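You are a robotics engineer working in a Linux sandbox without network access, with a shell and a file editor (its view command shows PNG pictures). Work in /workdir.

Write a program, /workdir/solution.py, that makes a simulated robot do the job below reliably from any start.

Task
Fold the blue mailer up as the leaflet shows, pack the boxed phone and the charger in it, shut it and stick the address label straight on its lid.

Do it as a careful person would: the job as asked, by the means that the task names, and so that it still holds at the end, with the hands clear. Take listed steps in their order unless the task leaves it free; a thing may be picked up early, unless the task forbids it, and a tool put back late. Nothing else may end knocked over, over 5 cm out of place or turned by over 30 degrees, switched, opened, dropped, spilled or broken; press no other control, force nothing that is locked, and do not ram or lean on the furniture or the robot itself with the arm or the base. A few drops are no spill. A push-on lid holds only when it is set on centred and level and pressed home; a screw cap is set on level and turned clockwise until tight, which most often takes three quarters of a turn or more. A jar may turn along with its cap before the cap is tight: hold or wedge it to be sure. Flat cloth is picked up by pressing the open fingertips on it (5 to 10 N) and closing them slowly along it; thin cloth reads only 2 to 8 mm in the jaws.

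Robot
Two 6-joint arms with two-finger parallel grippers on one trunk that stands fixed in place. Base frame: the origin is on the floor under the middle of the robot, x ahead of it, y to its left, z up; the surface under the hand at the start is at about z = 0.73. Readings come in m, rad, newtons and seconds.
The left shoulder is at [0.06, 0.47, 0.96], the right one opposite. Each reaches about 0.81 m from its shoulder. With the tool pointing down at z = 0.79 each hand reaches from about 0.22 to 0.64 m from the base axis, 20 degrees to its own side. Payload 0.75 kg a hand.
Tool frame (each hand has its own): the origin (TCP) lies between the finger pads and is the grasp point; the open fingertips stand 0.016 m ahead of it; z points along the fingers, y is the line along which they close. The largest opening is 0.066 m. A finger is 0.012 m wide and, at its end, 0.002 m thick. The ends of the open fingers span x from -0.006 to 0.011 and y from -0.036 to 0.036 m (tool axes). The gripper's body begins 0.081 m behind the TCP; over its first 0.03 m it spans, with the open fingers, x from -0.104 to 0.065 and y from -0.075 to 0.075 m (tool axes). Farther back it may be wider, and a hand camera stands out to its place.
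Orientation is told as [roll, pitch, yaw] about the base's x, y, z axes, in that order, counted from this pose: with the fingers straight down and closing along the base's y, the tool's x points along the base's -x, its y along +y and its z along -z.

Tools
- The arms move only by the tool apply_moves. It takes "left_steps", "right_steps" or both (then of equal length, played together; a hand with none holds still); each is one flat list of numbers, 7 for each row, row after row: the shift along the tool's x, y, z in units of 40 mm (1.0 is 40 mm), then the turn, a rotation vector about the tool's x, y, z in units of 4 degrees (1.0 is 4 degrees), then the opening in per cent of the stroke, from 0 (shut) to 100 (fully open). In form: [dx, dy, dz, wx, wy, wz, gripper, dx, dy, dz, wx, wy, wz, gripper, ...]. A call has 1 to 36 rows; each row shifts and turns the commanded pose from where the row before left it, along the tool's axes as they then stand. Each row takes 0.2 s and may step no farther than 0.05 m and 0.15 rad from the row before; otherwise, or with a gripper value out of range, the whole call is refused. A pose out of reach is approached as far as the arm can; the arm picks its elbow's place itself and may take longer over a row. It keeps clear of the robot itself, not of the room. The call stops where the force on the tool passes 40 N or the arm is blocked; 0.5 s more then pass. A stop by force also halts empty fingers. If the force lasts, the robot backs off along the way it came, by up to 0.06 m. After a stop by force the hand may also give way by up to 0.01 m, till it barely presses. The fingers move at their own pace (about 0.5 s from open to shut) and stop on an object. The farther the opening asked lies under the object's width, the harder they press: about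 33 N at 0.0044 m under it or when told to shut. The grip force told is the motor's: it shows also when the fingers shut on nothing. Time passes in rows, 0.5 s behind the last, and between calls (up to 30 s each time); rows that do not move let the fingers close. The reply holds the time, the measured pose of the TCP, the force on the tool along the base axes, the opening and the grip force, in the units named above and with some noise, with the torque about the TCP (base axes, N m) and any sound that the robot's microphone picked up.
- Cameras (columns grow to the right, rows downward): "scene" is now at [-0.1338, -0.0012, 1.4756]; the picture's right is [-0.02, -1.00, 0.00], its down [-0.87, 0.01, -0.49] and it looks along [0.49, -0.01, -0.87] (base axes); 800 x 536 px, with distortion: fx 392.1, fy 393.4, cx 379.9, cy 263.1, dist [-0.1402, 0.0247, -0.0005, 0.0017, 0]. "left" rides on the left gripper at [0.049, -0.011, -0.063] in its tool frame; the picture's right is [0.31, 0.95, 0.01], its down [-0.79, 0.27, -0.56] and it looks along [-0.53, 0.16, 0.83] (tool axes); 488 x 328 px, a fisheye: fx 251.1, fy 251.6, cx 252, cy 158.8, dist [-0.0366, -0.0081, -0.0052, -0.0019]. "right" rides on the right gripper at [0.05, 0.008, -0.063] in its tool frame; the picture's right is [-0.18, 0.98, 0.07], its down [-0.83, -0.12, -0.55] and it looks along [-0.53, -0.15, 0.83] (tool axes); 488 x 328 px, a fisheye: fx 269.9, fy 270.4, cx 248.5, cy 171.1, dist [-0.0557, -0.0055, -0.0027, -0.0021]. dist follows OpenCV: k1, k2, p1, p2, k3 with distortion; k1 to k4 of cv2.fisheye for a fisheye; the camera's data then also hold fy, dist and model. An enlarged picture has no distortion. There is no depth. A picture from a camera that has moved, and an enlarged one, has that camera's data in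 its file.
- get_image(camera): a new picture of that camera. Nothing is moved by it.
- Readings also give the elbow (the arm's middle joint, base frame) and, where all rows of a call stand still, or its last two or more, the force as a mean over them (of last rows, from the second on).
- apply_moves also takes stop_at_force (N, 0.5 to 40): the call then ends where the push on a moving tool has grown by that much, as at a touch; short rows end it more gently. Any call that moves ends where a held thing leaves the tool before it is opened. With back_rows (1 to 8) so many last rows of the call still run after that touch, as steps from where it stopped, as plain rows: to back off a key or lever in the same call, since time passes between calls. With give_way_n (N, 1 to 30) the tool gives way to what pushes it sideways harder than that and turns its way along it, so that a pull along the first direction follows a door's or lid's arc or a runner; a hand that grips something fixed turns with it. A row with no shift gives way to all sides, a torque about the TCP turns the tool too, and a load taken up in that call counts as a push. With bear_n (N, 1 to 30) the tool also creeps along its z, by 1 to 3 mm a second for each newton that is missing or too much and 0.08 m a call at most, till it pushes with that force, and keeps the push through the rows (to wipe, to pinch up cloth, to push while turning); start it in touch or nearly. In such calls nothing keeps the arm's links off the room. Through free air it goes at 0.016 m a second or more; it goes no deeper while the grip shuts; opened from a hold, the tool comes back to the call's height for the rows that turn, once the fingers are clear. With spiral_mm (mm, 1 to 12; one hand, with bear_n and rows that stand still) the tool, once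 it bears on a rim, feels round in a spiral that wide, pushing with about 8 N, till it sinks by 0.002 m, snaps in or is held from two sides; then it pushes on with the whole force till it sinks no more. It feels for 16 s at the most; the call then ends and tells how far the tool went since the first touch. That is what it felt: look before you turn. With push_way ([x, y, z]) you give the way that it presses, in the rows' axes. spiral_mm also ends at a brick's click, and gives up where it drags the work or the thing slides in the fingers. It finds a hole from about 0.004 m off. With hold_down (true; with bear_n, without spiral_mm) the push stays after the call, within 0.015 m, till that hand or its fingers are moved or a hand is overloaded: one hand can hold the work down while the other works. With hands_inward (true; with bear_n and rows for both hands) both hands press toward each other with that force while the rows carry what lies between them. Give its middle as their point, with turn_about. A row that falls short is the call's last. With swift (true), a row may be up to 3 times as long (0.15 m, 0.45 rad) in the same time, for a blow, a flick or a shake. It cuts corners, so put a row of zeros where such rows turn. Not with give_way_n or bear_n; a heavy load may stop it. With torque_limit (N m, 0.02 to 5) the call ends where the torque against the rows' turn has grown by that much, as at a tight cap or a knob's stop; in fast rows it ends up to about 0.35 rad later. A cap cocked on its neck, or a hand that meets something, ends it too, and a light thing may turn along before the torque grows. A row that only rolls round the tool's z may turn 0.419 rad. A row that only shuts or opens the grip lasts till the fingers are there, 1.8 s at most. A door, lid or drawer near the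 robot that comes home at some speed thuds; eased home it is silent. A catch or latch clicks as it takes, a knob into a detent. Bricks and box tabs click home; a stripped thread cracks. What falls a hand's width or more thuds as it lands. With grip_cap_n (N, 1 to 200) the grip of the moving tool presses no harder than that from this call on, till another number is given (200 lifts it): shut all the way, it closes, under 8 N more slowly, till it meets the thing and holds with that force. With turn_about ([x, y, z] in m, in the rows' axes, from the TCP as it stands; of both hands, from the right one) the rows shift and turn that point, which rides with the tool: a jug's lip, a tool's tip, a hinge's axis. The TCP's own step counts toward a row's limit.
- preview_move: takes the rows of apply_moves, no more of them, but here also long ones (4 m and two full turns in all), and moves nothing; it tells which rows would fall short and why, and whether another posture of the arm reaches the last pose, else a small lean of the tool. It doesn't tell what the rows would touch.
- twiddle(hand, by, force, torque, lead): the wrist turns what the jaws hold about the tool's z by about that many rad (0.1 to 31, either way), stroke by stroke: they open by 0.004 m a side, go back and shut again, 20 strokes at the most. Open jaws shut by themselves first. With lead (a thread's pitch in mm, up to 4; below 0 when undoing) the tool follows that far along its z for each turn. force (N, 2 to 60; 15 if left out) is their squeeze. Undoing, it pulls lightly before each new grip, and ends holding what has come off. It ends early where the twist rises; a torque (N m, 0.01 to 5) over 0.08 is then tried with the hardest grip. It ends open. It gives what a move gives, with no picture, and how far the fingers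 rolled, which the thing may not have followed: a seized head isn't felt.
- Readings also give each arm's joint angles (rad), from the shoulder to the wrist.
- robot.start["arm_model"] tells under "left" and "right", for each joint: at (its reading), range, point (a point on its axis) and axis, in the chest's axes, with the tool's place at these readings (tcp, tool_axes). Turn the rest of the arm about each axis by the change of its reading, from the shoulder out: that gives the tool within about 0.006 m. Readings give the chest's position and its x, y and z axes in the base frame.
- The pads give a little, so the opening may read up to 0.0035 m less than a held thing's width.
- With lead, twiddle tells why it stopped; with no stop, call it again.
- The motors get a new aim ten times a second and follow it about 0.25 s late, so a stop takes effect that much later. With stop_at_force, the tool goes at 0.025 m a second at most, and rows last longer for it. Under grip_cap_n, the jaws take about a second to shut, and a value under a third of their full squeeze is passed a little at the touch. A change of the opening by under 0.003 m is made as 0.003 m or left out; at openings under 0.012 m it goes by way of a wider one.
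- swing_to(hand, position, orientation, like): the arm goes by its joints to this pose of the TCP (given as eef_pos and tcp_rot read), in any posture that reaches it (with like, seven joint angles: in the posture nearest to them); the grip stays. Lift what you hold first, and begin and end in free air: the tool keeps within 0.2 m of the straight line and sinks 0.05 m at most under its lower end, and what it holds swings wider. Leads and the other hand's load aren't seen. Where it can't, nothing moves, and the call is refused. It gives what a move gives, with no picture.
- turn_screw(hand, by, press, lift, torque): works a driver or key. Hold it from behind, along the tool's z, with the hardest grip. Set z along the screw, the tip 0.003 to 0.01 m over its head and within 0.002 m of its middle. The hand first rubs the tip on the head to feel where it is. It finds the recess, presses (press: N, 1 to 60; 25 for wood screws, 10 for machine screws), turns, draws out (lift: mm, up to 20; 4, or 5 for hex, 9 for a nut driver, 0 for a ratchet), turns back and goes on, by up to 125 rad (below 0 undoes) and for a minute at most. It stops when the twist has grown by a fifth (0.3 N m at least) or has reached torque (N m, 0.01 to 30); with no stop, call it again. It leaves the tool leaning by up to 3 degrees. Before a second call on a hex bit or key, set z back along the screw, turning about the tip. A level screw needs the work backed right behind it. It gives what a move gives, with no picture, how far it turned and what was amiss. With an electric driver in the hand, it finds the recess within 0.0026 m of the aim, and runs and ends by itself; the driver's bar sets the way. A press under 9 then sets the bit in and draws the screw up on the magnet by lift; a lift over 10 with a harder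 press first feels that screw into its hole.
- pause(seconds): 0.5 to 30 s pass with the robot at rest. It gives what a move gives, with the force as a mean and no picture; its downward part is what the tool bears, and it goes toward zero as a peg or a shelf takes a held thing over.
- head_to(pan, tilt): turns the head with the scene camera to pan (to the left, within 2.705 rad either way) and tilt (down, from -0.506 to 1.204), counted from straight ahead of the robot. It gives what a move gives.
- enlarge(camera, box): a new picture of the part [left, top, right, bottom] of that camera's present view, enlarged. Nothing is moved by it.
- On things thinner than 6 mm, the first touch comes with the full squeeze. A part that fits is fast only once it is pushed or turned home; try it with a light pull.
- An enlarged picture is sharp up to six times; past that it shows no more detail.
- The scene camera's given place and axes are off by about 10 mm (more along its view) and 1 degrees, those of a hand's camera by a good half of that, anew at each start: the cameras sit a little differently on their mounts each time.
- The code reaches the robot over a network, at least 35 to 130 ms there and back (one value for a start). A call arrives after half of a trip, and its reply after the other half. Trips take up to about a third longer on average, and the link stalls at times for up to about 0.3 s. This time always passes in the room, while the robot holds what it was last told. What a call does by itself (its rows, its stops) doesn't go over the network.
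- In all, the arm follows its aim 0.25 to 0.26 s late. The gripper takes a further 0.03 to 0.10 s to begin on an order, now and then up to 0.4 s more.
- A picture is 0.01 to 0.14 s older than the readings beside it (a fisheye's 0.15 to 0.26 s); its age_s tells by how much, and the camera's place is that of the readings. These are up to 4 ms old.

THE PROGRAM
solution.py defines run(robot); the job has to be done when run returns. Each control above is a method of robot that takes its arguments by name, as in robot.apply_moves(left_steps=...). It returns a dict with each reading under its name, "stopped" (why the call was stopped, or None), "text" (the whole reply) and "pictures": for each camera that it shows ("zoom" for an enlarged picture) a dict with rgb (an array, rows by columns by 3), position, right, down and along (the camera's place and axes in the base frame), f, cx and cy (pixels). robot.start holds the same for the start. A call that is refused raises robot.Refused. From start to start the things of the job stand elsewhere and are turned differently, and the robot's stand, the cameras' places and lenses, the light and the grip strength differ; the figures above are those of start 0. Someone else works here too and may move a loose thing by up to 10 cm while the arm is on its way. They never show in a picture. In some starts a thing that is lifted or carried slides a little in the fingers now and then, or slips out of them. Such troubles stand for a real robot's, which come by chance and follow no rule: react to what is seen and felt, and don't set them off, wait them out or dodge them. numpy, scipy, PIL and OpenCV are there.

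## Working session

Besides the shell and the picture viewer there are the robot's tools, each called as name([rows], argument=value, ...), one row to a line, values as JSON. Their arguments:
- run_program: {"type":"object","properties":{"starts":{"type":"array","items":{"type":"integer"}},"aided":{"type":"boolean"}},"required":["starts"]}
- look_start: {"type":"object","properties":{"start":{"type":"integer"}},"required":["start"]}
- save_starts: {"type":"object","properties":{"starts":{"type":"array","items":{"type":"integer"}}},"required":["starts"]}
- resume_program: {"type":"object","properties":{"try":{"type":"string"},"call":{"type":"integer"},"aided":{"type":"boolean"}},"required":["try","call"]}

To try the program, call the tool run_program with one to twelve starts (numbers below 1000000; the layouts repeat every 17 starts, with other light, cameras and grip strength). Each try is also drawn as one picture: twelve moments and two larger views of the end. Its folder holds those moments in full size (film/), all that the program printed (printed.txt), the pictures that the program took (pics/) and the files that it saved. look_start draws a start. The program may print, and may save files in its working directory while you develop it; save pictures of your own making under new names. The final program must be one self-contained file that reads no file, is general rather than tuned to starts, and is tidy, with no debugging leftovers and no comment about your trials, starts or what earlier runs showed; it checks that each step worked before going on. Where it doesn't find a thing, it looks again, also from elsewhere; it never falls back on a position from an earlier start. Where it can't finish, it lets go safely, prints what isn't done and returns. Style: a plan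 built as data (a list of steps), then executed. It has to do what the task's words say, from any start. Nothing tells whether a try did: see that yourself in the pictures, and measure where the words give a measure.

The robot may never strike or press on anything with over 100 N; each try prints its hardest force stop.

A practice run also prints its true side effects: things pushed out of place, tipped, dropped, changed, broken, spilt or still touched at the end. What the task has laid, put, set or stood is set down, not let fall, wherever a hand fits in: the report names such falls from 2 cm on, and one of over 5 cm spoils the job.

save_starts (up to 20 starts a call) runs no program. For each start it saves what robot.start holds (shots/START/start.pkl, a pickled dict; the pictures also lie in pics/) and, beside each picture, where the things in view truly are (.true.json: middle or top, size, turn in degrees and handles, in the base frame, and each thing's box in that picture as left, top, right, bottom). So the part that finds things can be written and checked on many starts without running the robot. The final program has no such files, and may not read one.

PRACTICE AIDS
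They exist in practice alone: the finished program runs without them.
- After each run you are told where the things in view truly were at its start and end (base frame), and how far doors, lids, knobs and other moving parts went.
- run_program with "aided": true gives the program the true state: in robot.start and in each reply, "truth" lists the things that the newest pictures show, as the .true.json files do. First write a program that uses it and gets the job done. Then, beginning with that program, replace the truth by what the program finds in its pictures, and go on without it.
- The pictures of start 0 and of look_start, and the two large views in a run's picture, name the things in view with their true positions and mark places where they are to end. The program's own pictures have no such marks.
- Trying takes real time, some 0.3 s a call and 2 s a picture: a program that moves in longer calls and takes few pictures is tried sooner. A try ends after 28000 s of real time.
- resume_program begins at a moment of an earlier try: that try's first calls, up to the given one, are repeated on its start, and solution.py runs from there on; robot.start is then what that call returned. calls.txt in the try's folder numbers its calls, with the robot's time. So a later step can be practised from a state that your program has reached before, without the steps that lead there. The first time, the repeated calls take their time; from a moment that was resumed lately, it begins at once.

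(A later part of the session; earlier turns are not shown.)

run_program(starts=[105,107,109,114,115,116,117,118,119,120,121,122], aided=true)

```text
start 105: the program ran to its end; ended at 1252 s after 446 calls; force stops 0; side effects: none; picture: runs/090_start105/film.png
truly, at the start (base frame, m): blue mailer middle [0.335, 0.025, 0.737], turned -100.0 degrees; boxed phone middle [0.576, 0.292, 0.744], turned 131.0 degrees; blue mailer inside top [0.339, 0.024, 0.738], turned -100.0 degrees; charger middle [0.388, 0.339, 0.744], turned 124.0 degrees; address label middle [0.278, -0.305, 0.811], turned -94.0 degrees; blue mailer left inner wall middle [0.368, 0.21, 0.737], turned to -0.0 degrees (shut 90.0, open 0.0); blue mailer right outer wall middle [0.313, -0.096, 0.737], turned to -0.0 degrees (shut 90.0, open 0.0); blue mailer right back ear middle [0.393, -0.1, 0.737], turned to 0.0 degrees (shut 90.0, open 0.0); blue mailer left wall top middle [0.362, 0.178, 0.737], turned to -0.0 degrees (shut 90.0, open 0.0); blue mailer right wall top middle [0.307, -0.129, 0.737], turned to -0.0 degrees (shut 90.0, open 0.0); blue mailer left outer wall middle [0.356, 0.146, 0.737], turned to -0.0 degrees (shut 90.0, open 0.0); blue mailer left back ear middle [0.433, 0.122, 0.737], turned to 0.0 degrees (shut 90.0, open 0.0); blue mailer right inner wall middle [0.302, -0.16, 0.737], turned to -0.0 degrees (shut 90.0, open 0.0); blue mailer back wall middle [0.415, 0.011, 0.737], turned to -0.0 degrees (shut 90.0, open 0.0); blue mailer right front ear middle [0.237, -0.072, 0.737], turned to -0.0 degrees (shut 90.0, open 0.0); blue mailer right lid wing middle [0.475, -0.105, 0.737], turned to 0.0 degrees (shut 90.0, open 0.0)
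truly, at the end (base frame, m): blue mailer middle [0.308, 0.169, 0.737], turned -83.0 degrees; charger middle [0.308, 0.173, 0.764], turned 97.0 degrees; address label middle [0.31, 0.15, 0.796], turned -84.0 degrees; blue mailer right wall top middle [0.319, 0.079, 0.796], turned to 91.4 degrees (shut 90.0, open 0.0); blue mailer left wall top middle [0.296, 0.258, 0.796], turned to 84.5 degrees (shut 90.0, open 0.0); blue mailer right outer wall middle [0.319, 0.076, 0.767], turned to 89.6 degrees (shut 90.0, open 0.0); blue mailer left outer wall middle [0.296, 0.262, 0.767], turned to 89.5 degrees (shut 90.0, open 0.0); blue mailer right front ear middle [0.29, 0.076, 0.765], turned to 89.8 degrees (shut 90.0, open 0.0); blue mailer left front ear middle [0.267, 0.255, 0.765], turned to 89.4 degrees (shut 90.0, open 0.0); blue mailer right lid wing middle [0.319, 0.087, 0.773], turned to 88.9 degrees (shut 90.0, open 0.0); blue mailer right inner wall middle [0.318, 0.083, 0.767], turned to 87.9 degrees (shut 90.0, open 0.0); blue mailer left inner wall middle [0.297, 0.255, 0.768], turned to 94.7 degrees (shut 90.0, open 0.0); blue mailer left lid wing middle [0.298, 0.25, 0.773], turned to 90.5 degrees (shut 90.0, open 0.0); blue mailer lid middle [0.308, 0.169, 0.794], turned to 90.9 degrees (shut 90.0, open 0.0); blue mailer tuck flap middle [0.259, 0.163, 0.766], turned to 88.7 degrees (shut 90.0, open 0.0); blue mailer front wall middle [0.256, 0.162, 0.766], turned to 89.3 degrees (shut 90.0, open 0.0)
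truly, parts that move: blue mailer left inner wall turns from 90 (shut) to 0 (open) degrees: -0 at the start, -0 to 110.6 on the way, 94.7 at the end; blue mailer right outer wall turns from 90 (shut) to 0 (open) degrees: -0 at the start, -0 to 90.4 on the way, 89.6 at the end; blue mailer right back ear turns from 90 (shut) to 0 (open) degrees: 0 at the start, -1.3 to 167.2 on the way, 90 at the end; blue mailer left wall top turns from 90 (shut) to 0 (open) degrees: -0 at the start, -0 to 99.4 on the way, 84.5 at the end; blue mailer right wall top turns from 90 (shut) to 0 (open) degrees: -0 at the start, -0 to 94.3 on the way, 91.4 at the end; blue mailer left outer wall turns from 90 (shut) to 0 (open) degrees: -0 at the start, -0.1 to 90.4 on the way, 89.5 at the end; blue mailer left back ear turns from 90 (shut) to 0 (open) degrees: 0 at the start, -6.7 to 164.7 on the way, 89.5 at the end; blue mailer right inner wall turns from 90 (shut) to 0 (open) degrees: -0 at the start, -0 to 110.5 on the way, 87.9 at the end

start 107: the program ran to its end; ended at 1275 s after 476 calls; force stops 0; side effects: none; picture: runs/090_start107/film.png
truly, at the start (base frame, m): blue mailer middle [0.294, 0.073, 0.732], turned -123.0 degrees; boxed phone middle [0.418, 0.439, 0.739], turned -101.0 degrees; blue mailer inside top [0.297, 0.071, 0.734], turned -123.0 degrees; charger middle [0.267, 0.32, 0.739], turned 128.0 degrees; address label middle [0.428, -0.215, 0.806], turned -114.0 degrees; blue mailer right outer wall middle [0.227, -0.031, 0.732], turned to -0.0 degrees (shut 90.0, open 0.0); blue mailer back wall middle [0.362, 0.029, 0.732], turned to -0.0 degrees (shut 90.0, open 0.0); blue mailer right back ear middle [0.3, -0.065, 0.732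], turned to 0.0 degrees (shut 90.0, open 0.0); blue mailer right wall top middle [0.21, -0.059, 0.732], turned to -0.0 degrees (shut 90.0, open 0.0); blue mailer front wall middle [0.226, 0.116, 0.732], turned to 0.0 degrees (shut 90.0, open 0.0); blue mailer right front ear middle [0.166, 0.021, 0.732], turned to -0.0 degrees (shut 90.0, open 0.0); blue mailer right inner wall middle [0.192, -0.085, 0.732], turned to -0.0 degrees (shut 90.0, open 0.0); blue mailer lid middle [0.429, -0.014, 0.732], turned to -0.0 degrees (shut 90.0, open 0.0); blue mailer right lid wing middle [0.373, -0.101, 0.732], turned to 0.0 degrees (shut 90.0, open 0.0); blue mailer left back ear middle [0.421, 0.125, 0.732], turned to 0.0 degrees (shut 90.0, open 0.0); blue mailer left outer wall middle [0.36, 0.176, 0.732], turned to -0.0 degrees (shut 90.0, open 0.0)
truly, at the end (base frame, m): blue mailer middle [0.315, 0.144, 0.732], turned -79.0 degrees; charger middle [0.319, 0.141, 0.759], turned 100.0 degrees; address label middle [0.323, 0.128, 0.791], turned -79.0 degrees; blue mailer right wall top middle [0.333, 0.056, 0.791], turned to 88.3 degrees (shut 90.0, open 0.0); blue mailer left wall top middle [0.297, 0.233, 0.791], turned to 91.3 degrees (shut 90.0, open 0.0); blue mailer right outer wall middle [0.333, 0.053, 0.762], turned to 89.5 degrees (shut 90.0, open 0.0); blue mailer left outer wall middle [0.296, 0.236, 0.762], turned to 89.5 degrees (shut 90.0, open 0.0); blue mailer right front ear middle [0.304, 0.05, 0.76], turned to 89.4 degrees (shut 90.0, open 0.0); blue mailer left front ear middle [0.268, 0.227, 0.76], turned to 89.4 degrees (shut 90.0, open 0.0); blue mailer right inner wall middle [0.332, 0.06, 0.763], turned to 91.0 degrees (shut 90.0, open 0.0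); blue mailer right lid wing middle [0.332, 0.064, 0.767], turned to 89.0 degrees (shut 90.0, open 0.0); blue mailer left inner wall middle [0.298, 0.229, 0.762], turned to 88.0 degrees (shut 90.0, open 0.0); blue mailer left lid wing middle [0.3, 0.224, 0.767], turned to 91.6 degrees (shut 90.0, open 0.0); label feeder middle [0.469, -0.233, 0.768], turned -114.0 degrees; blue mailer lid middle [0.315, 0.144, 0.789], turned to 91.5 degrees (shut 90.0, open 0.0); blue mailer front wall middle [0.264, 0.134, 0.761], turned to 89.3 degrees (shut 90.0, open 0.0)
truly, parts that move: blue mailer right outer wall turns from 90 (shut) to 0 (open) degrees: -0 at the start, -0.1 to 90.4 on the way, 89.5 at the end; blue mailer back wall turns from 90 (shut) to 0 (open) degrees: -0 at the start, -0 to 108.3 on the way, 91.2 at the end; blue mailer right back ear turns from 90 (shut) to 0 (open) degrees: 0 at the start, -1.3 to 165 on the way, 89.5 at the end; blue mailer right wall top turns from 90 (shut) to 0 (open) degrees: -0 at the start, -0 to 95.5 on the way, 88.3 at the end; blue mailer front wall turns from 90 (shut) to 0 (open) degrees: 0 at the start, 0 to 143.2 on the way, 89.3 at the end; blue mailer right front ear turns from 90 (shut) to 0 (open) degrees: -0 at the start, -19.3 to 170.6 on the way, 89.4 at the end; blue mailer right inner wall turns from 90 (shut) to 0 (open) degrees: -0 at the start, -0 to 110.6 on the way, 91 at the end; blue mailer lid turns from 90 (shut) to 0 (open) degrees: -0 at the start, -70.6 to 91.5 on the way, 91.5 at the end

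start 109: the program ran to its end; ended at 1213 s after 448 calls; force stops 0; side effects: none; picture: runs/090_start109/film.png
truly, at the start (base frame, m): blue mailer middle [0.326, -0.028, 0.729], turned -94.0 degrees; boxed phone middle [0.386, 0.406, 0.736], turned -134.0 degrees; blue mailer inside top [0.33, -0.028, 0.73], turned -94.0 degrees; charger middle [0.543, 0.123, 0.736], turned 65.0 degrees; address label middle [0.442, -0.308, 0.803], turned -83.0 degrees; blue mailer left inner wall middle [0.338, 0.16, 0.729], turned to -0.0 degrees (shut 90.0, open 0.0); blue mailer left wall top middle [0.336, 0.128, 0.729], turned to -0.0 degrees (shut 90.0, open 0.0); blue mailer left back ear middle [0.413, 0.08, 0.729], turned to 0.0 degrees (shut 90.0, open 0.0); blue mailer left outer wall middle [0.334, 0.095, 0.729], turned to -0.0 degrees (shut 90.0, open 0.0); blue mailer right outer wall middle [0.319, -0.15, 0.729], turned to -0.0 degrees (shut 90.0, open 0.0); blue mailer right back ear middle [0.399, -0.145, 0.729], turned to 0.0 degrees (shut 90.0, open 0.0); blue mailer right wall top middle [0.317, -0.183, 0.729], turned to -0.0 degrees (shut 90.0, open 0.0); blue mailer right front ear middle [0.24, -0.135, 0.729], turned to -0.0 degrees (shut 90.0, open 0.0); blue mailer left lid wing middle [0.493, 0.066, 0.729], turned to 0.0 degrees (shut 90.0, open 0.0); blue mailer back wall middle [0.407, -0.033, 0.729], turned to -0.0 degrees (shut 90.0, open 0.0); blue mailer right inner wall middle [0.315, -0.215, 0.729], turned to -0.0 degrees (shut 90.0, open 0.0)
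truly, at the end (base frame, m): blue mailer middle [0.331, 0.076, 0.729], turned -84.0 degrees; blue mailer inside top [0.335, 0.077, 0.73], turned -84.0 degrees; charger middle [0.33, 0.079, 0.756], turned 96.0 degrees; address label middle [0.332, 0.057, 0.787], turned -83.0 degrees; blue mailer left wall top middle [0.321, 0.166, 0.788], turned to 91.1 degrees (shut 90.0, open 0.0); blue mailer right wall top middle [0.341, -0.013, 0.788], turned to 90.6 degrees (shut 90.0, open 0.0); blue mailer left outer wall middle [0.321, 0.169, 0.759], turned to 89.5 degrees (shut 90.0, open 0.0); blue mailer right outer wall middle [0.341, -0.017, 0.759], turned to 89.5 degrees (shut 90.0, open 0.0); blue mailer left front ear middle [0.292, 0.163, 0.757], turned to 89.5 degrees (shut 90.0, open 0.0); blue mailer right front ear middle [0.312, -0.016, 0.757], turned to 89.5 degrees (shut 90.0, open 0.0); blue mailer left inner wall middle [0.322, 0.162, 0.759], turned to 88.2 degrees (shut 90.0, open 0.0); blue mailer left lid wing middle [0.323, 0.158, 0.764], turned to 90.6 degrees (shut 90.0, open 0.0); blue mailer right inner wall middle [0.341, -0.009, 0.759], turned to 88.7 degrees (shut 90.0, open 0.0); blue mailer right lid wing middle [0.341, -0.004, 0.764], turned to 91.5 degrees (shut 90.0, open 0.0); blue mailer lid middle [0.331, 0.076, 0.786], turned to 91.3 degrees (shut 90.0, open 0.0); label feeder middle [0.486, -0.302, 0.765], turned -83.0 degrees
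truly, parts that move: blue mailer left inner wall turns from 90 (shut) to 0 (open) degrees: -0 at the start, -0 to 109.5 on the way, 88.2 at the end; blue mailer left wall top turns from 90 (shut) to 0 (open) degrees: -0 at the start, -0 to 99.4 on the way, 91.1 at the end; blue mailer left back ear turns from 90 (shut) to 0 (open) degrees: 0 at the start, -6.7 to 163.9 on the way, 89.5 at the end; blue mailer left outer wall turns from 90 (shut) to 0 (open) degrees: -0 at the start, -1.1 to 90.4 on the way, 89.5 at the end; blue mailer right outer wall turns from 90 (shut) to 0 (open) degrees: -0 at the start, -0 to 90.6 on the way, 89.5 at the end; blue mailer right back ear turns from 90 (shut) to 0 (open) degrees: 0 at the start, -1.2 to 168.6 on the way, 89.9 at the end; blue mailer right wall top turns from 90 (shut) to 0 (open) degrees: -0 at the start, -0 to 92.3 on the way, 90.6 at the end; blue mailer right front ear turns from 90 (shut) to 0 (open) degrees: -0 at the start, -12.1 to 161.5 on the way, 89.5 at the end

start 114: the program ran to its end; ended at 1206 s after 443 calls; force stops 0; side effects: none; picture: runs/090_start114/film.png
truly, at the start (base frame, m): blue mailer middle [0.347, -0.018, 0.736], turned -93.0 degrees; boxed phone middle [0.42, 0.395, 0.743], turned 99.0 degrees; blue mailer inside top [0.351, -0.018, 0.738], turned -93.0 degrees; charger middle [0.282, 0.345, 0.743], turned -142.0 degrees; address label middle [0.474, -0.288, 0.81], turned -95.0 degrees; blue mailer back wall middle [0.428, -0.022, 0.736], turned to -0.0 degrees (shut 90.0, open 0.0); blue mailer front wall middle [0.267, -0.014, 0.736], turned to 0.0 degrees (shut 90.0, open 0.0); blue mailer right outer wall middle [0.342, -0.141, 0.736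], turned to -0.0 degrees (shut 90.0, open 0.0); blue mailer right back ear middle [0.422, -0.134, 0.736], turned to 0.0 degrees (shut 90.0, open 0.0); blue mailer right front ear middle [0.263, -0.126, 0.736], turned to -0.0 degrees (shut 90.0, open 0.0); blue mailer right wall top middle [0.34, -0.174, 0.736], turned to -0.0 degrees (shut 90.0, open 0.0); blue mailer left outer wall middle [0.353, 0.105, 0.736], turned to -0.0 degrees (shut 90.0, open 0.0); blue mailer left back ear middle [0.432, 0.091, 0.736], turned to 0.0 degrees (shut 90.0, open 0.0); blue mailer lid middle [0.508, -0.025, 0.736], turned to -0.0 degrees (shut 90.0, open 0.0); blue mailer right inner wall middle [0.339, -0.205, 0.736], turned to -0.0 degrees (shut 90.0, open 0.0); blue mailer left front ear middle [0.273, 0.098, 0.736], turned to -0.0 degrees (shut 90.0, open 0.0)
truly, at the end (base frame, m): blue mailer middle [0.334, 0.085, 0.736], turned -84.0 degrees; charger middle [0.338, 0.075, 0.763], turned 94.0 degrees; address label middle [0.333, 0.066, 0.794], turned -84.0 degrees; blue mailer left wall top middle [0.324, 0.175, 0.796], turned to 83.4 degrees (shut 90.0, open 0.0); blue mailer right wall top middle [0.343, -0.004, 0.795], turned to 92.6 degrees (shut 90.0, open 0.0); blue mailer left outer wall middle [0.324, 0.178, 0.766], turned to 89.6 degrees (shut 90.0, open 0.0); blue mailer left front ear middle [0.295, 0.172, 0.764], turned to 89.4 degrees (shut 90.0, open 0.0); blue mailer right outer wall middle [0.344, -0.008, 0.766], turned to 89.5 degrees (shut 90.0, open 0.0); blue mailer left inner wall middle [0.325, 0.171, 0.767], turned to 95.9 degrees (shut 90.0, open 0.0); blue mailer left lid wing middle [0.326, 0.167, 0.771], turned to 90.1 degrees (shut 90.0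, open 0.0); blue mailer right front ear middle [0.314, -0.007, 0.764], turned to 89.4 degrees (shut 90.0, open 0.0); blue mailer right inner wall middle [0.343, -0.001, 0.766], turned to 86.7 degrees (shut 90.0, open 0.0); blue mailer right lid wing middle [0.344, 0.005, 0.771], turned to 93.9 degrees (shut 90.0, open 0.0); blue mailer lid middle [0.334, 0.085, 0.793], turned to 91.5 degrees (shut 90.0, open 0.0); blue mailer front wall middle [0.282, 0.08, 0.765], turned to 89.3 degrees (shut 90.0, open 0.0); blue mailer tuck flap middle [0.285, 0.08, 0.764], turned to 88.1 degrees (shut 90.0, open 0.0)
truly, parts that move: blue mailer back wall turns from 90 (shut) to 0 (open) degrees: -0 at the start, -0 to 110.4 on the way, 91.2 at the end; blue mailer front wall turns from 90 (shut) to 0 (open) degrees: 0 at the start, 0 to 140.7 on the way, 89.3 at the end; blue mailer right outer wall turns from 90 (shut) to 0 (open) degrees: -0 at the start, -0 to 90.4 on the way, 89.5 at the end; blue mailer right back ear turns from 90 (shut) to 0 (open) degrees: 0 at the start, -1.3 to 163.4 on the way, 89.5 at the end; blue mailer right front ear turns from 90 (shut) to 0 (open) degrees: -0 at the start, -12.2 to 166.8 on the way, 89.4 at the end; blue mailer right wall top turns from 90 (shut) to 0 (open) degrees: -0 at the start, -0 to 94.7 on the way, 92.6 at the end; blue mailer left outer wall turns from 90 (shut) to 0 (open) degrees: -0 at the start, -0.1 to 90.4 on the way, 89.6 at the end; blue mailer left back ear turns from 90 (shut) to 0 (open) degrees: 0 at the start, -8 to 162.5 on the way, 89.5 at the end

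start 115: the program ran to its end; ended at 1234 s after 450 calls; force stops 0; side effects: none; picture: runs/090_start115/film.png
truly, at the start (base frame, m): blue mailer middle [0.332, -0.087, 0.721], turned -96.0 degrees; boxed phone middle [0.537, 0.073, 0.728], turned 178.0 degrees; blue mailer inside top [0.336, -0.087, 0.723], turned -96.0 degrees; charger middle [0.268, 0.262, 0.729], turned -77.0 degrees; address label middle [0.458, -0.444, 0.795], turned -106.0 degrees; blue mailer left inner wall middle [0.352, 0.1, 0.721], turned to -0.0 degrees (shut 90.0, open 0.0); blue mailer left wall top middle [0.348, 0.068, 0.721], turned to -0.0 degrees (shut 90.0, open 0.0); blue mailer left outer wall middle [0.345, 0.036, 0.721], turned to -0.0 degrees (shut 90.0, open 0.0); blue mailer left front ear middle [0.265, 0.033, 0.721], turned to -0.0 degrees (shut 90.0, open 0.0); blue mailer left back ear middle [0.423, 0.017, 0.721], turned to 0.0 degrees (shut 90.0, open 0.0); blue mailer left lid wing middle [0.503, -0.001, 0.721], turned to 0.0 degrees (shut 90.0, open 0.0); blue mailer right outer wall middle [0.32, -0.209, 0.721], turned to -0.0 degrees (shut 90.0, open 0.0); blue mailer front wall middle [0.252, -0.078, 0.721], turned to 0.0 degrees (shut 90.0, open 0.0); blue mailer right wall top middle [0.316, -0.242, 0.721], turned to -0.0 degrees (shut 90.0, open 0.0); blue mailer right front ear middle [0.242, -0.19, 0.721], turned to -0.0 degrees (shut 90.0, open 0.0); blue mailer back wall middle [0.413, -0.095, 0.721], turned to -0.0 degrees (shut 90.0, open 0.0)
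truly, at the end (base frame, m): blue mailer middle [0.344, 0.006, 0.721], turned -85.0 degrees; boxed phone middle [0.346, 0.002, 0.731], turned 95.0 degrees; charger middle [0.346, 0.008, 0.749], turned -86.0 degrees; address label middle [0.342, -0.015, 0.78], turned -87.0 degrees; blue mailer left wall top middle [0.337, 0.096, 0.781], turned to 86.6 degrees (shut 90.0, open 0.0); blue mailer right wall top middle [0.351, -0.084, 0.781], turned to 90.2 degrees (shut 90.0, open 0.0); blue mailer left outer wall middle [0.336, 0.099, 0.751], turned to 89.5 degrees (shut 90.0, open 0.0); blue mailer right outer wall middle [0.351, -0.087, 0.751], turned to 89.5 degrees (shut 90.0, open 0.0); blue mailer left front ear middle [0.307, 0.093, 0.75], turned to 89.6 degrees (shut 90.0, open 0.0); blue mailer right front ear middle [0.322, -0.086, 0.75], turned to 89.4 degrees (shut 90.0, open 0.0); blue mailer left inner wall middle [0.337, 0.092, 0.752], turned to 92.7 degrees (shut 90.0, open 0.0); blue mailer left lid wing middle [0.338, 0.087, 0.757], turned to 90.7 degrees (shut 90.0, open 0.0); blue mailer right inner wall middle [0.351, -0.08, 0.752], turned to 89.1 degrees (shut 90.0, open 0.0); blue mailer right lid wing middle [0.351, -0.076, 0.757], turned to 89.0 degrees (shut 90.0, open 0.0); blue mailer right back ear middle [0.379, -0.082, 0.749], turned to 89.5 degrees (shut 90.0, open 0.0); blue mailer lid middle [0.344, 0.006, 0.778], turned to 91.4 degrees (shut 90.0, open 0.0)
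truly, parts that move: blue mailer left inner wall turns from 90 (shut) to 0 (open) degrees: -0 at the start, -0 to 110.7 on the way, 92.7 at the end; blue mailer left wall top turns from 90 (shut) to 0 (open) degrees: -0 at the start, -0 to 99.3 on the way, 86.6 at the end; blue mailer left outer wall turns from 90 (shut) to 0 (open) degrees: -0 at the start, -0.1 to 90.5 on the way, 89.5 at the end; blue mailer left front ear turns from 90 (shut) to 0 (open) degrees: -0 at the start, -25.5 to 166.9 on the way, 89.6 at the end; blue mailer left back ear turns from 90 (shut) to 0 (open) degrees: 0 at the start, -6.1 to 167.5 on the way, 89.8 at the end; blue mailer left lid wing turns from 90 (shut) to 0 (open) degrees: 0 at the start, -16.7 to 156.8 on the way, 90.7 at the end; blue mailer right outer wall turns from 90 (shut) to 0 (open) degrees: -0 at the start, -0.1 to 90.5 on the way, 89.5 at the end; blue mailer front wall turns from 90 (shut) to 0 (open) degrees: 0 at the start, 0 to 145.5 on the way, 89.3 at the end

start 116: the program ran to its end; ended at 1224 s after 443 calls; force stops 0; side effects: none; picture: runs/090_start116/film.png
truly, at the start (base frame, m): blue mailer middle [0.358, 0.063, 0.735], turned -126.0 degrees; boxed phone middle [0.635, 0.186, 0.742], turned -1.0 degrees; blue mailer inside top [0.361, 0.061, 0.737], turned -126.0 degrees; charger middle [0.524, 0.381, 0.742], turned 104.0 degrees; address label middle [0.478, -0.389, 0.809], turned -79.0 degrees; blue mailer right back ear middle [0.356, -0.075, 0.735], turned to 0.0 degrees (shut 90.0, open 0.0); blue mailer right outer wall middle [0.285, -0.037, 0.735], turned to -0.0 degrees (shut 90.0, open 0.0); blue mailer right wall top middle [0.266, -0.063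, 0.735], turned to -0.0 degrees (shut 90.0, open 0.0); blue mailer right lid wing middle [0.427, -0.115, 0.735], turned to 0.0 degrees (shut 90.0, open 0.0); blue mailer right inner wall middle [0.247, -0.089, 0.735], turned to -0.0 degrees (shut 90.0, open 0.0); blue mailer left front ear middle [0.36, 0.201, 0.735], turned to -0.0 degrees (shut 90.0, open 0.0); blue mailer back wall middle [0.423, 0.015, 0.735], turned to -0.0 degrees (shut 90.0, open 0.0); blue mailer left outer wall middle [0.43, 0.162, 0.735], turned to -0.0 degrees (shut 90.0, open 0.0); blue mailer right front ear middle [0.227, 0.019, 0.735], turned to -0.0 degrees (shut 90.0, open 0.0); blue mailer left wall top middle [0.45, 0.189, 0.735], turned to -0.0 degrees (shut 90.0, open 0.0); blue mailer lid middle [0.488, -0.032, 0.735], turned to -0.0 degrees (shut 90.0, open 0.0)
truly, at the end (base frame, m): blue mailer middle [0.343, 0.012, 0.735], turned -88.0 degrees; charger middle [0.344, 0.014, 0.762], turned 91.0 degrees; address label middle [0.346, -0.007, 0.794], turned -87.0 degrees; blue mailer left wall top middle [0.339, 0.102, 0.795], turned to 82.8 degrees (shut 90.0, open 0.0); blue mailer right wall top middle [0.347, -0.078, 0.794], turned to 91.2 degrees (shut 90.0, open 0.0); blue mailer left outer wall middle [0.339, 0.105, 0.765], turned to 89.6 degrees (shut 90.0, open 0.0); blue mailer right outer wall middle [0.347, -0.081, 0.765], turned to 89.5 degrees (shut 90.0, open 0.0); blue mailer left front ear middle [0.31, 0.101, 0.764], turned to 89.4 degrees (shut 90.0, open 0.0); blue mailer left inner wall middle [0.339, 0.098, 0.767], turned to 96.4 degrees (shut 90.0, open 0.0); blue mailer left lid wing middle [0.34, 0.094, 0.771], turned to 89.0 degrees (shut 90.0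, open 0.0); blue mailer right front ear middle [0.317, -0.079, 0.764], turned to 89.4 degrees (shut 90.0, open 0.0); blue mailer right lid wing middle [0.347, -0.07, 0.771], turned to 89.0 degrees (shut 90.0, open 0.0); blue mailer right inner wall middle [0.346, -0.074, 0.766], turned to 88.1 degrees (shut 90.0, open 0.0); blue mailer lid middle [0.343, 0.012, 0.792], turned to 91.5 degrees (shut 90.0, open 0.0); blue mailer front wall middle [0.291, 0.01, 0.765], turned to 89.3 degrees (shut 90.0, open 0.0); blue mailer tuck flap middle [0.294, 0.01, 0.764], turned to 88.1 degrees (shut 90.0, open 0.0)
truly, parts that move: blue mailer right back ear turns from 90 (shut) to 0 (open) degrees: 0 at the start, -1.2 to 165.8 on the way, 89.5 at the end; blue mailer right outer wall turns from 90 (shut) to 0 (open) degrees: -0 at the start, -0.1 to 90.5 on the way, 89.5 at the end; blue mailer right wall top turns from 90 (shut) to 0 (open) degrees: -0 at the start, -0 to 94.1 on the way, 91.2 at the end; blue mailer right lid wing turns from 90 (shut) to 0 (open) degrees: 0 at the start, 0 to 146.1 on the way, 89 at the end; blue mailer right inner wall turns from 90 (shut) to 0 (open) degrees: -0 at the start, -0 to 111.1 on the way, 88.1 at the end; blue mailer left front ear turns from 90 (shut) to 0 (open) degrees: -0 at the start, -12.3 to 163.9 on the way, 89.4 at the end; blue mailer back wall turns from 90 (shut) to 0 (open) degrees: -0 at the start, -0 to 109.3 on the way, 91.1 at the end; blue mailer left outer wall turns from 90 (shut) to 0 (open) degrees: -0 at the start, -0.1 to 90.4 on the way, 89.6 at the end

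start 117: the program ran to its end; ended at 1285 s after 495 calls; force stops 0; side effects: none; picture: runs/090_start117/film.png
truly, at the start (base frame, m): blue mailer middle [0.374, -0.041, 0.73], turned -78.0 degrees; boxed phone middle [0.52, 0.188, 0.737], turned -27.0 degrees; blue mailer inside top [0.378, -0.041, 0.732], turned -78.0 degrees; charger middle [0.252, 0.354, 0.738], turned -23.0 degrees; address label middle [0.468, -0.375, 0.804], turned -114.0 degrees; blue mailer left inner wall middle [0.335, 0.142, 0.73], turned to -0.0 degrees (shut 90.0, open 0.0); blue mailer left wall top middle [0.342, 0.111, 0.73], turned to -0.0 degrees (shut 90.0, open 0.0); blue mailer left outer wall middle [0.349, 0.079, 0.73], turned to -0.0 degrees (shut 90.0, open 0.0); blue mailer front wall middle [0.295, -0.058, 0.73], turned to 0.0 degrees (shut 90.0, open 0.0); blue mailer right front ear middle [0.319, -0.168, 0.73], turned to -0.0 degrees (shut 90.0, open 0.0); blue mailer left front ear middle [0.273, 0.052, 0.73], turned to -0.0 degrees (shut 90.0, open 0.0); blue mailer left back ear middle [0.429, 0.085, 0.73], turned to 0.0 degrees (shut 90.0, open 0.0); blue mailer right outer wall middle [0.399, -0.162, 0.73], turned to -0.0 degrees (shut 90.0, open 0.0); blue mailer right wall top middle [0.406, -0.194, 0.73], turned to -0.0 degrees (shut 90.0, open 0.0); blue mailer right inner wall middle [0.413, -0.225, 0.73], turned to -0.0 degrees (shut 90.0, open 0.0); blue mailer left lid wing middle [0.51, 0.093, 0.73], turned to 0.0 degrees (shut 90.0, open 0.0)
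truly, at the end (base frame, m): blue mailer middle [0.35, 0.027, 0.73], turned -89.0 degrees; charger middle [0.353, 0.024, 0.758], turned -91.0 degrees; address label middle [0.345, 0.006, 0.789], turned -90.0 degrees; blue mailer right wall top middle [0.352, -0.063, 0.789], turned to 88.4 degrees (shut 90.0, open 0.0); blue mailer left wall top middle [0.348, 0.117, 0.789], turned to 94.6 degrees (shut 90.0, open 0.0); blue mailer right outer wall middle [0.352, -0.066, 0.76], turned to 89.5 degrees (shut 90.0, open 0.0); blue mailer left outer wall middle [0.348, 0.121, 0.76], turned to 89.6 degrees (shut 90.0, open 0.0); blue mailer right front ear middle [0.323, -0.064, 0.759], turned to 89.6 degrees (shut 90.0, open 0.0); blue mailer left front ear middle [0.318, 0.116, 0.759], turned to 89.4 degrees (shut 90.0, open 0.0); blue mailer right inner wall middle [0.352, -0.059, 0.761], turned to 90.9 degrees (shut 90.0, open 0.0); blue mailer left lid wing middle [0.349, 0.109, 0.766], turned to 89.0 degrees (shut 90.0, open 0.0); blue mailer right lid wing middle [0.353, -0.055, 0.766], turned to 89.0 degrees (shut 90.0, open 0.0); blue mailer left inner wall middle [0.348, 0.113, 0.76], turned to 84.7 degrees (shut 90.0, open 0.0); grey lead middle [0.361, 0.418, 0.731]; blue mailer lid middle [0.35, 0.027, 0.787], turned to 91.4 degrees (shut 90.0, open 0.0); blue mailer front wall middle [0.298, 0.026, 0.76], turned to 89.3 degrees (shut 90.0, open 0.0)
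truly, parts that move: blue mailer left inner wall turns from 90 (shut) to 0 (open) degrees: -0 at the start, -0 to 110.6 on the way, 84.7 at the end; blue mailer left wall top turns from 90 (shut) to 0 (open) degrees: -0 at the start, -0 to 99.4 on the way, 94.6 at the end; blue mailer left outer wall turns from 90 (shut) to 0 (open) degrees: -0 at the start, -0.1 to 90.4 on the way, 89.6 at the end; blue mailer front wall turns from 90 (shut) to 0 (open) degrees: 0 at the start, 0 to 144.1 on the way, 89.3 at the end; blue mailer right front ear turns from 90 (shut) to 0 (open) degrees: -0 at the start, -21.7 to 167.1 on the way, 89.6 at the end; blue mailer left front ear turns from 90 (shut) to 0 (open) degrees: -0 at the start, -21.7 to 165.2 on the way, 89.4 at the end; blue mailer left back ear turns from 90 (shut) to 0 (open) degrees: 0 at the start, -6.5 to 162.6 on the way, 89.5 at the end; blue mailer right outer wall turns from 90 (shut) to 0 (open) degrees: -0 at the start, -0 to 90.5 on the way, 89.5 at the end

start 118: the program ran to its end; ended at 1309 s after 499 calls; force stops 0; side effects: none; picture: runs/090_start118/film.png
truly, at the start (base frame, m): blue mailer middle [0.358, -0.077, 0.733], turned -79.0 degrees; boxed phone middle [0.452, 0.228, 0.74], turned -19.0 degrees; blue mailer inside top [0.362, -0.077, 0.734], turned -79.0 degrees; charger middle [0.345, 0.27, 0.74], turned -2.0 degrees; address label middle [0.513, -0.297, 0.806], turned -102.0 degrees; blue mailer left inner wall middle [0.322, 0.107, 0.733], turned to -0.0 degrees (shut 90.0, open 0.0); blue mailer front wall middle [0.279, -0.093, 0.733], turned to 0.0 degrees (shut 90.0, open 0.0); blue mailer left wall top middle [0.328, 0.076, 0.733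], turned to -0.0 degrees (shut 90.0, open 0.0); blue mailer right front ear middle [0.302, -0.203, 0.733], turned to -0.0 degrees (shut 90.0, open 0.0); blue mailer right outer wall middle [0.382, -0.198, 0.733], turned to -0.0 degrees (shut 90.0, open 0.0); blue mailer left back ear middle [0.415, 0.048, 0.733], turned to 0.0 degrees (shut 90.0, open 0.0); blue mailer left outer wall middle [0.335, 0.043, 0.733], turned to -0.0 degrees (shut 90.0, open 0.0); blue mailer back wall middle [0.438, -0.062, 0.733], turned to -0.0 degrees (shut 90.0, open 0.0); blue mailer right wall top middle [0.388, -0.23, 0.733], turned to -0.0 degrees (shut 90.0, open 0.0); blue mailer right back ear middle [0.458, -0.172, 0.733], turned to 0.0 degrees (shut 90.0, open 0.0); blue mailer left lid wing middle [0.496, 0.055, 0.733], turned to 0.0 degrees (shut 90.0, open 0.0)
truly, at the end (base frame, m): blue mailer middle [0.34, 0.061, 0.733], turned -86.0 degrees; blue mailer inside top [0.344, 0.062, 0.734], turned -86.0 degrees; charger middle [0.344, 0.058, 0.76], turned -88.0 degrees; address label middle [0.338, 0.043, 0.791], turned -87.0 degrees; blue mailer left wall top middle [0.334, 0.151, 0.792], turned to 83.1 degrees (shut 90.0, open 0.0); blue mailer right wall top middle [0.346, -0.029, 0.792], turned to 91.8 degrees (shut 90.0, open 0.0); blue mailer left outer wall middle [0.333, 0.155, 0.762], turned to 89.6 degrees (shut 90.0, open 0.0); blue mailer right outer wall middle [0.346, -0.032, 0.762], turned to 89.5 degrees (shut 90.0, open 0.0); blue mailer left front ear middle [0.304, 0.149, 0.761], turned to 89.4 degrees (shut 90.0, open 0.0); blue mailer right front ear middle [0.316, -0.03, 0.761], turned to 89.6 degrees (shut 90.0, open 0.0); blue mailer left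 inner wall middle [0.334, 0.148, 0.764], turned to 96.2 degrees (shut 90.0, open 0.0); blue mailer left lid wing middle [0.335, 0.143, 0.768], turned to 90.2 degrees (shut 90.0, open 0.0); blue mailer right inner wall middle [0.345, -0.025, 0.763], turned to 87.5 degrees (shut 90.0, open 0.0); blue mailer right lid wing middle [0.346, -0.02, 0.768], turned to 92.1 degrees (shut 90.0, open 0.0); blue mailer lid middle [0.34, 0.061, 0.789], turned to 91.5 degrees (shut 90.0, open 0.0); blue mailer front wall middle [0.288, 0.058, 0.762], turned to 89.3 degrees (shut 90.0, open 0.0)
truly, parts that move: blue mailer left inner wall turns from 90 (shut) to 0 (open) degrees: -0 at the start, -0 to 110.5 on the way, 96.2 at the end; blue mailer front wall turns from 90 (shut) to 0 (open) degrees: 0 at the start, 0 to 142.2 on the way, 89.3 at the end; blue mailer left wall top turns from 90 (shut) to 0 (open) degrees: -0 at the start, -0 to 99.4 on the way, 83.1 at the end; blue mailer right front ear turns from 90 (shut) to 0 (open) degrees: -0 at the start, -16.4 to 170.9 on the way, 89.6 at the end; blue mailer right outer wall turns from 90 (shut) to 0 (open) degrees: -0 at the start, -0 to 90.5 on the way, 89.5 at the end; blue mailer left back ear turns from 90 (shut) to 0 (open) degrees: 0 at the start, -6.7 to 167.3 on the way, 89.5 at the end; blue mailer left outer wall turns from 90 (shut) to 0 (open) degrees: -0 at the start, -0.1 to 90.5 on the way, 89.6 at the end; blue mailer back wall turns from 90 (shut) to 0 (open) degrees: -0 at the start, -0 to 108.5 on the way, 91.2 at the end

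start 119: the program ran to its end; ended at 1243 s after 452 calls; force stops 0; side effects: none; picture: runs/090_start119/film.png
truly, at the start (base frame, m): blue mailer middle [0.317, -0.063, 0.732], turned -87.0 degrees; boxed phone middle [0.469, 0.3, 0.739], turned -59.0 degrees; blue mailer inside top [0.321, -0.062, 0.733], turned -87.0 degrees; charger middle [0.259, 0.244, 0.738], turned 174.0 degrees; address label middle [0.404, -0.347, 0.805], turned -83.0 degrees; blue mailer right back ear middle [0.403, -0.17, 0.732], turned to 0.0 degrees (shut 90.0, open 0.0); blue mailer right outer wall middle [0.324, -0.185, 0.732], turned to -0.0 degrees (shut 90.0, open 0.0); blue mailer right wall top middle [0.326, -0.218, 0.732], turned to -0.0 degrees (shut 90.0, open 0.0); blue mailer right inner wall middle [0.328, -0.25, 0.732], turned to -0.0 degrees (shut 90.0, open 0.0); blue mailer right lid wing middle [0.484, -0.157, 0.732], turned to 0.0 degrees (shut 90.0, open 0.0); blue mailer back wall middle [0.398, -0.058, 0.732], turned to -0.0 degrees (shut 90.0, open 0.0); label feeder middle [0.449, -0.342, 0.768], turned -83.0 degrees; blue mailer right front ear middle [0.244, -0.18, 0.732], turned to -0.0 degrees (shut 90.0, open 0.0); blue mailer lid middle [0.477, -0.053, 0.732], turned to -0.0 degrees (shut 90.0, open 0.0); blue mailer front wall middle [0.237, -0.067, 0.732], turned to 0.0 degrees (shut 90.0, open 0.0); blue mailer left inner wall middle [0.306, 0.125, 0.732], turned to -0.0 degrees (shut 90.0, open 0.0)
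truly, at the end (base frame, m): blue mailer middle [0.338, 0.059, 0.732], turned -86.0 degrees; charger middle [0.343, 0.047, 0.758], turned 91.0 degrees; address label middle [0.337, 0.041, 0.79], turned -86.0 degrees; blue mailer left wall top middle [0.333, 0.149, 0.79], turned to 94.2 degrees (shut 90.0, open 0.0); blue mailer right wall top middle [0.344, -0.031, 0.791], turned to 91.8 degrees (shut 90.0, open 0.0); blue mailer left outer wall middle [0.332, 0.152, 0.761], turned to 89.6 degrees (shut 90.0, open 0.0); blue mailer right outer wall middle [0.344, -0.035, 0.761], turned to 89.5 degrees (shut 90.0, open 0.0); blue mailer left front ear middle [0.303, 0.147, 0.76], turned to 89.4 degrees (shut 90.0, open 0.0); blue mailer right front ear middle [0.315, -0.033, 0.76], turned to 89.4 degrees (shut 90.0, open 0.0); blue mailer left inner wall middle [0.333, 0.145, 0.762], turned to 85.0 degrees (shut 90.0, open 0.0); blue mailer left lid wing middle [0.334, 0.139, 0.767], turned to 93.3 degrees (shut 90.0, open 0.0); blue mailer right lid wing middle [0.345, -0.024, 0.767], turned to 89.0 degrees (shut 90.0, open 0.0); blue mailer right inner wall middle [0.344, -0.028, 0.762], turned to 87.5 degrees (shut 90.0, open 0.0); blue mailer lid middle [0.339, 0.059, 0.788], turned to 91.5 degrees (shut 90.0, open 0.0); label feeder middle [0.449, -0.342, 0.768], turned -83.0 degrees; blue mailer front wall middle [0.287, 0.055, 0.761], turned to 89.3 degrees (shut 90.0, open 0.0)
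truly, parts that move: blue mailer right back ear turns from 90 (shut) to 0 (open) degrees: 0 at the start, -1.2 to 164.9 on the way, 89.5 at the end; blue mailer right outer wall turns from 90 (shut) to 0 (open) degrees: -0 at the start, -0 to 90.5 on the way, 89.5 at the end; blue mailer right wall top turns from 90 (shut) to 0 (open) degrees: -0 at the start, -0 to 95.9 on the way, 91.8 at the end; blue mailer right inner wall turns from 90 (shut) to 0 (open) degrees: -0 at the start, -0 to 110.3 on the way, 87.5 at the end; blue mailer right lid wing turns from 90 (shut) to 0 (open) degrees: 0 at the start, -1 to 151 on the way, 89 at the end; blue mailer back wall turns from 90 (shut) to 0 (open) degrees: -0 at the start, -0 to 139.5 on the way, 91.2 at the end; blue mailer right front ear turns from 90 (shut) to 0 (open) degrees: -0 at the start, -18.8 to 171 on the way, 89.4 at the end; blue mailer lid turns from 90 (shut) to 0 (open) degrees: -0 at the start, -70.3 to 91.5 on the way, 91.5 at the end

start 120: the program ran to its end; ended at 1292 s after 498 calls; force stops 0; side effects: none; picture: runs/090_start120/film.png
truly, at the start (base frame, m): blue mailer middle [0.324, -0.037, 0.734], turned -94.0 degrees; boxed phone middle [0.395, 0.352, 0.741], turned -53.0 degrees; blue mailer inside top [0.328, -0.037, 0.736], turned -94.0 degrees; charger middle [0.27, 0.309, 0.742], turned -124.0 degrees; address label middle [0.507, -0.308, 0.808], turned -49.0 degrees; blue mailer back wall middle [0.405, -0.042, 0.734], turned to -0.0 degrees (shut 90.0, open 0.0); blue mailer right outer wall middle [0.317, -0.159, 0.734], turned to -0.0 degrees (shut 90.0, open 0.0); blue mailer right back ear middle [0.397, -0.154, 0.734], turned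 to 0.0 degrees (shut 90.0, open 0.0); blue mailer front wall middle [0.244, -0.031, 0.734], turned to 0.0 degrees (shut 90.0, open 0.0); blue mailer right wall top middle [0.314, -0.192, 0.734], turned to -0.0 degrees (shut 90.0, open 0.0); blue mailer right front ear middle [0.238, -0.144, 0.734], turned to -0.0 degrees (shut 90.0, open 0.0); blue mailer lid middle [0.484, -0.047, 0.734], turned to -0.0 degrees (shut 90.0, open 0.0); blue mailer right lid wing middle [0.478, -0.15, 0.734], turned to 0.0 degrees (shut 90.0, open 0.0); blue mailer left back ear middle [0.411, 0.071, 0.734], turned to 0.0 degrees (shut 90.0, open 0.0); blue mailer left outer wall middle [0.332, 0.086, 0.734], turned to -0.0 degrees (shut 90.0, open 0.0); blue mailer right inner wall middle [0.312, -0.224, 0.734], turned to -0.0 degrees (shut 90.0, open 0.0)
truly, at the end (base frame, m): blue mailer middle [0.33, 0.087, 0.734], turned -85.0 degrees; charger middle [0.333, 0.075, 0.762], turned 93.0 degrees; address label middle [0.329, 0.07, 0.793], turned -85.0 degrees; blue mailer right wall top middle [0.337, -0.003, 0.793], turned to 92.8 degrees (shut 90.0, open 0.0); blue mailer left wall top middle [0.322, 0.177, 0.794], turned to 88.6 degrees (shut 90.0, open 0.0); blue mailer right outer wall middle [0.337, -0.006, 0.764], turned to 89.5 degrees (shut 90.0, open 0.0); blue mailer right front ear middle [0.308, -0.005, 0.763], turned to 89.5 degrees (shut 90.0, open 0.0); blue mailer left outer wall middle [0.322, 0.18, 0.764], turned to 89.5 degrees (shut 90.0, open 0.0); blue mailer right inner wall middle [0.337, 0.001, 0.765], turned to 86.5 degrees (shut 90.0, open 0.0); blue mailer right lid wing middle [0.338, 0.006, 0.77], turned to 91.7 degrees (shut 90.0, open 0.0);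 blue mailer left front ear middle [0.293, 0.174, 0.763], turned to 89.4 degrees (shut 90.0, open 0.0); blue mailer left inner wall middle [0.323, 0.173, 0.765], turned to 90.7 degrees (shut 90.0, open 0.0); blue mailer left lid wing middle [0.324, 0.169, 0.77], turned to 90.3 degrees (shut 90.0, open 0.0); blue mailer lid middle [0.33, 0.087, 0.791], turned to 91.5 degrees (shut 90.0, open 0.0); blue mailer front wall middle [0.278, 0.083, 0.764], turned to 89.3 degrees (shut 90.0, open 0.0); blue mailer tuck flap middle [0.281, 0.083, 0.763], turned to 88.1 degrees (shut 90.0, open 0.0)
truly, parts that move: blue mailer back wall turns from 90 (shut) to 0 (open) degrees: -0 at the start, -0 to 108.9 on the way, 91.1 at the end; blue mailer right outer wall turns from 90 (shut) to 0 (open) degrees: -0 at the start, -0 to 90.4 on the way, 89.5 at the end; blue mailer right back ear turns from 90 (shut) to 0 (open) degrees: 0 at the start, -1.2 to 167.3 on the way, 89.6 at the end; blue mailer front wall turns from 90 (shut) to 0 (open) degrees: 0 at the start, 0 to 143.5 on the way, 89.3 at the end; blue mailer right wall top turns from 90 (shut) to 0 (open) degrees: -0 at the start, -0 to 94.5 on the way, 92.8 at the end; blue mailer right front ear turns from 90 (shut) to 0 (open) degrees: -0 at the start, -20.1 to 168.8 on the way, 89.5 at the end; blue mailer lid turns from 90 (shut) to 0 (open) degrees: -0 at the start, -72.2 to 91.5 on the way, 91.5 at the end; blue mailer right lid wing turns from 90 (shut) to 0 (open) degrees: 0 at the start, -0.7 to 158.8 on the way, 91.7 at the end

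start 121: the program ran to its end; ended at 1230 s after 449 calls; force stops 0; side effects: none; picture: runs/090_start121/film.png
truly, at the start (base frame, m): blue mailer middle [0.351, -0.075, 0.733], turned -105.0 degrees; boxed phone middle [0.492, 0.336, 0.74], turned -8.0 degrees; blue mailer inside top [0.354, -0.076, 0.735], turned -105.0 degrees; charger middle [0.286, 0.322, 0.741], turned -132.0 degrees; address label middle [0.458, -0.343, 0.807], turned -114.0 degrees; blue mailer front wall middle [0.273, -0.054, 0.733], turned to 0.0 degrees (shut 90.0, open 0.0); blue mailer back wall middle [0.429, -0.097, 0.733], turned to -0.0 degrees (shut 90.0, open 0.0); blue mailer right outer wall middle [0.318, -0.194, 0.733], turned to -0.0 degrees (shut 90.0, open 0.0); blue mailer right front ear middle [0.244, -0.163, 0.733], turned to -0.0 degrees (shut 90.0, open 0.0); blue mailer right back ear middle [0.398, -0.205, 0.733], turned to 0.0 degrees (shut 90.0, open 0.0); blue mailer right wall top middle [0.31, -0.226, 0.733], turned to -0.0 degrees (shut 90.0, open 0.0); blue mailer left inner wall middle [0.4, 0.106, 0.733], turned to -0.0 degrees (shut 90.0, open 0.0); blue mailer left outer wall middle [0.383, 0.043, 0.733], turned to -0.0 degrees (shut 90.0, open 0.0); blue mailer right inner wall middle [0.301, -0.256, 0.733], turned to -0.0 degrees (shut 90.0, open 0.0); blue mailer left front ear middle [0.303, 0.054, 0.733], turned to -0.0 degrees (shut 90.0, open 0.0); blue mailer left back ear middle [0.457, 0.012, 0.733], turned to 0.0 degrees (shut 90.0, open 0.0)
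truly, at the end (base frame, m): blue mailer middle [0.338, 0.047, 0.733], turned -85.0 degrees; charger middle [0.344, 0.044, 0.761], turned 94.0 degrees; address label middle [0.343, 0.029, 0.792], turned -85.0 degrees; blue mailer left wall top middle [0.329, 0.137, 0.792], turned to 94.2 degrees (shut 90.0, open 0.0); blue mailer right wall top middle [0.346, -0.043, 0.792], turned to 90.5 degrees (shut 90.0, open 0.0); blue mailer left outer wall middle [0.329, 0.14, 0.763], turned to 89.6 degrees (shut 90.0, open 0.0); blue mailer right outer wall middle [0.347, -0.046, 0.763], turned to 89.5 degrees (shut 90.0, open 0.0); blue mailer left front ear middle [0.3, 0.134, 0.762], turned to 89.4 degrees (shut 90.0, open 0.0); blue mailer right front ear middle [0.317, -0.045, 0.762], turned to 89.4 degrees (shut 90.0, open 0.0); blue mailer left inner wall middle [0.33, 0.133, 0.763], turned to 85.1 degrees (shut 90.0, open 0.0); blue mailer left lid wing middle [0.331, 0.127, 0.769], turned to 93.9 degrees (shut 90.0, open 0.0); blue mailer right lid wing middle [0.347, -0.035, 0.769], turned to 89.0 degrees (shut 90.0, open 0.0); blue mailer right inner wall middle [0.346, -0.039, 0.764], turned to 88.8 degrees (shut 90.0, open 0.0); blue mailer lid middle [0.338, 0.047, 0.79], turned to 91.4 degrees (shut 90.0, open 0.0); blue mailer tuck flap middle [0.289, 0.043, 0.762], turned to 88.1 degrees (shut 90.0, open 0.0); blue mailer front wall middle [0.286, 0.042, 0.763], turned to 89.3 degrees (shut 90.0, open 0.0)
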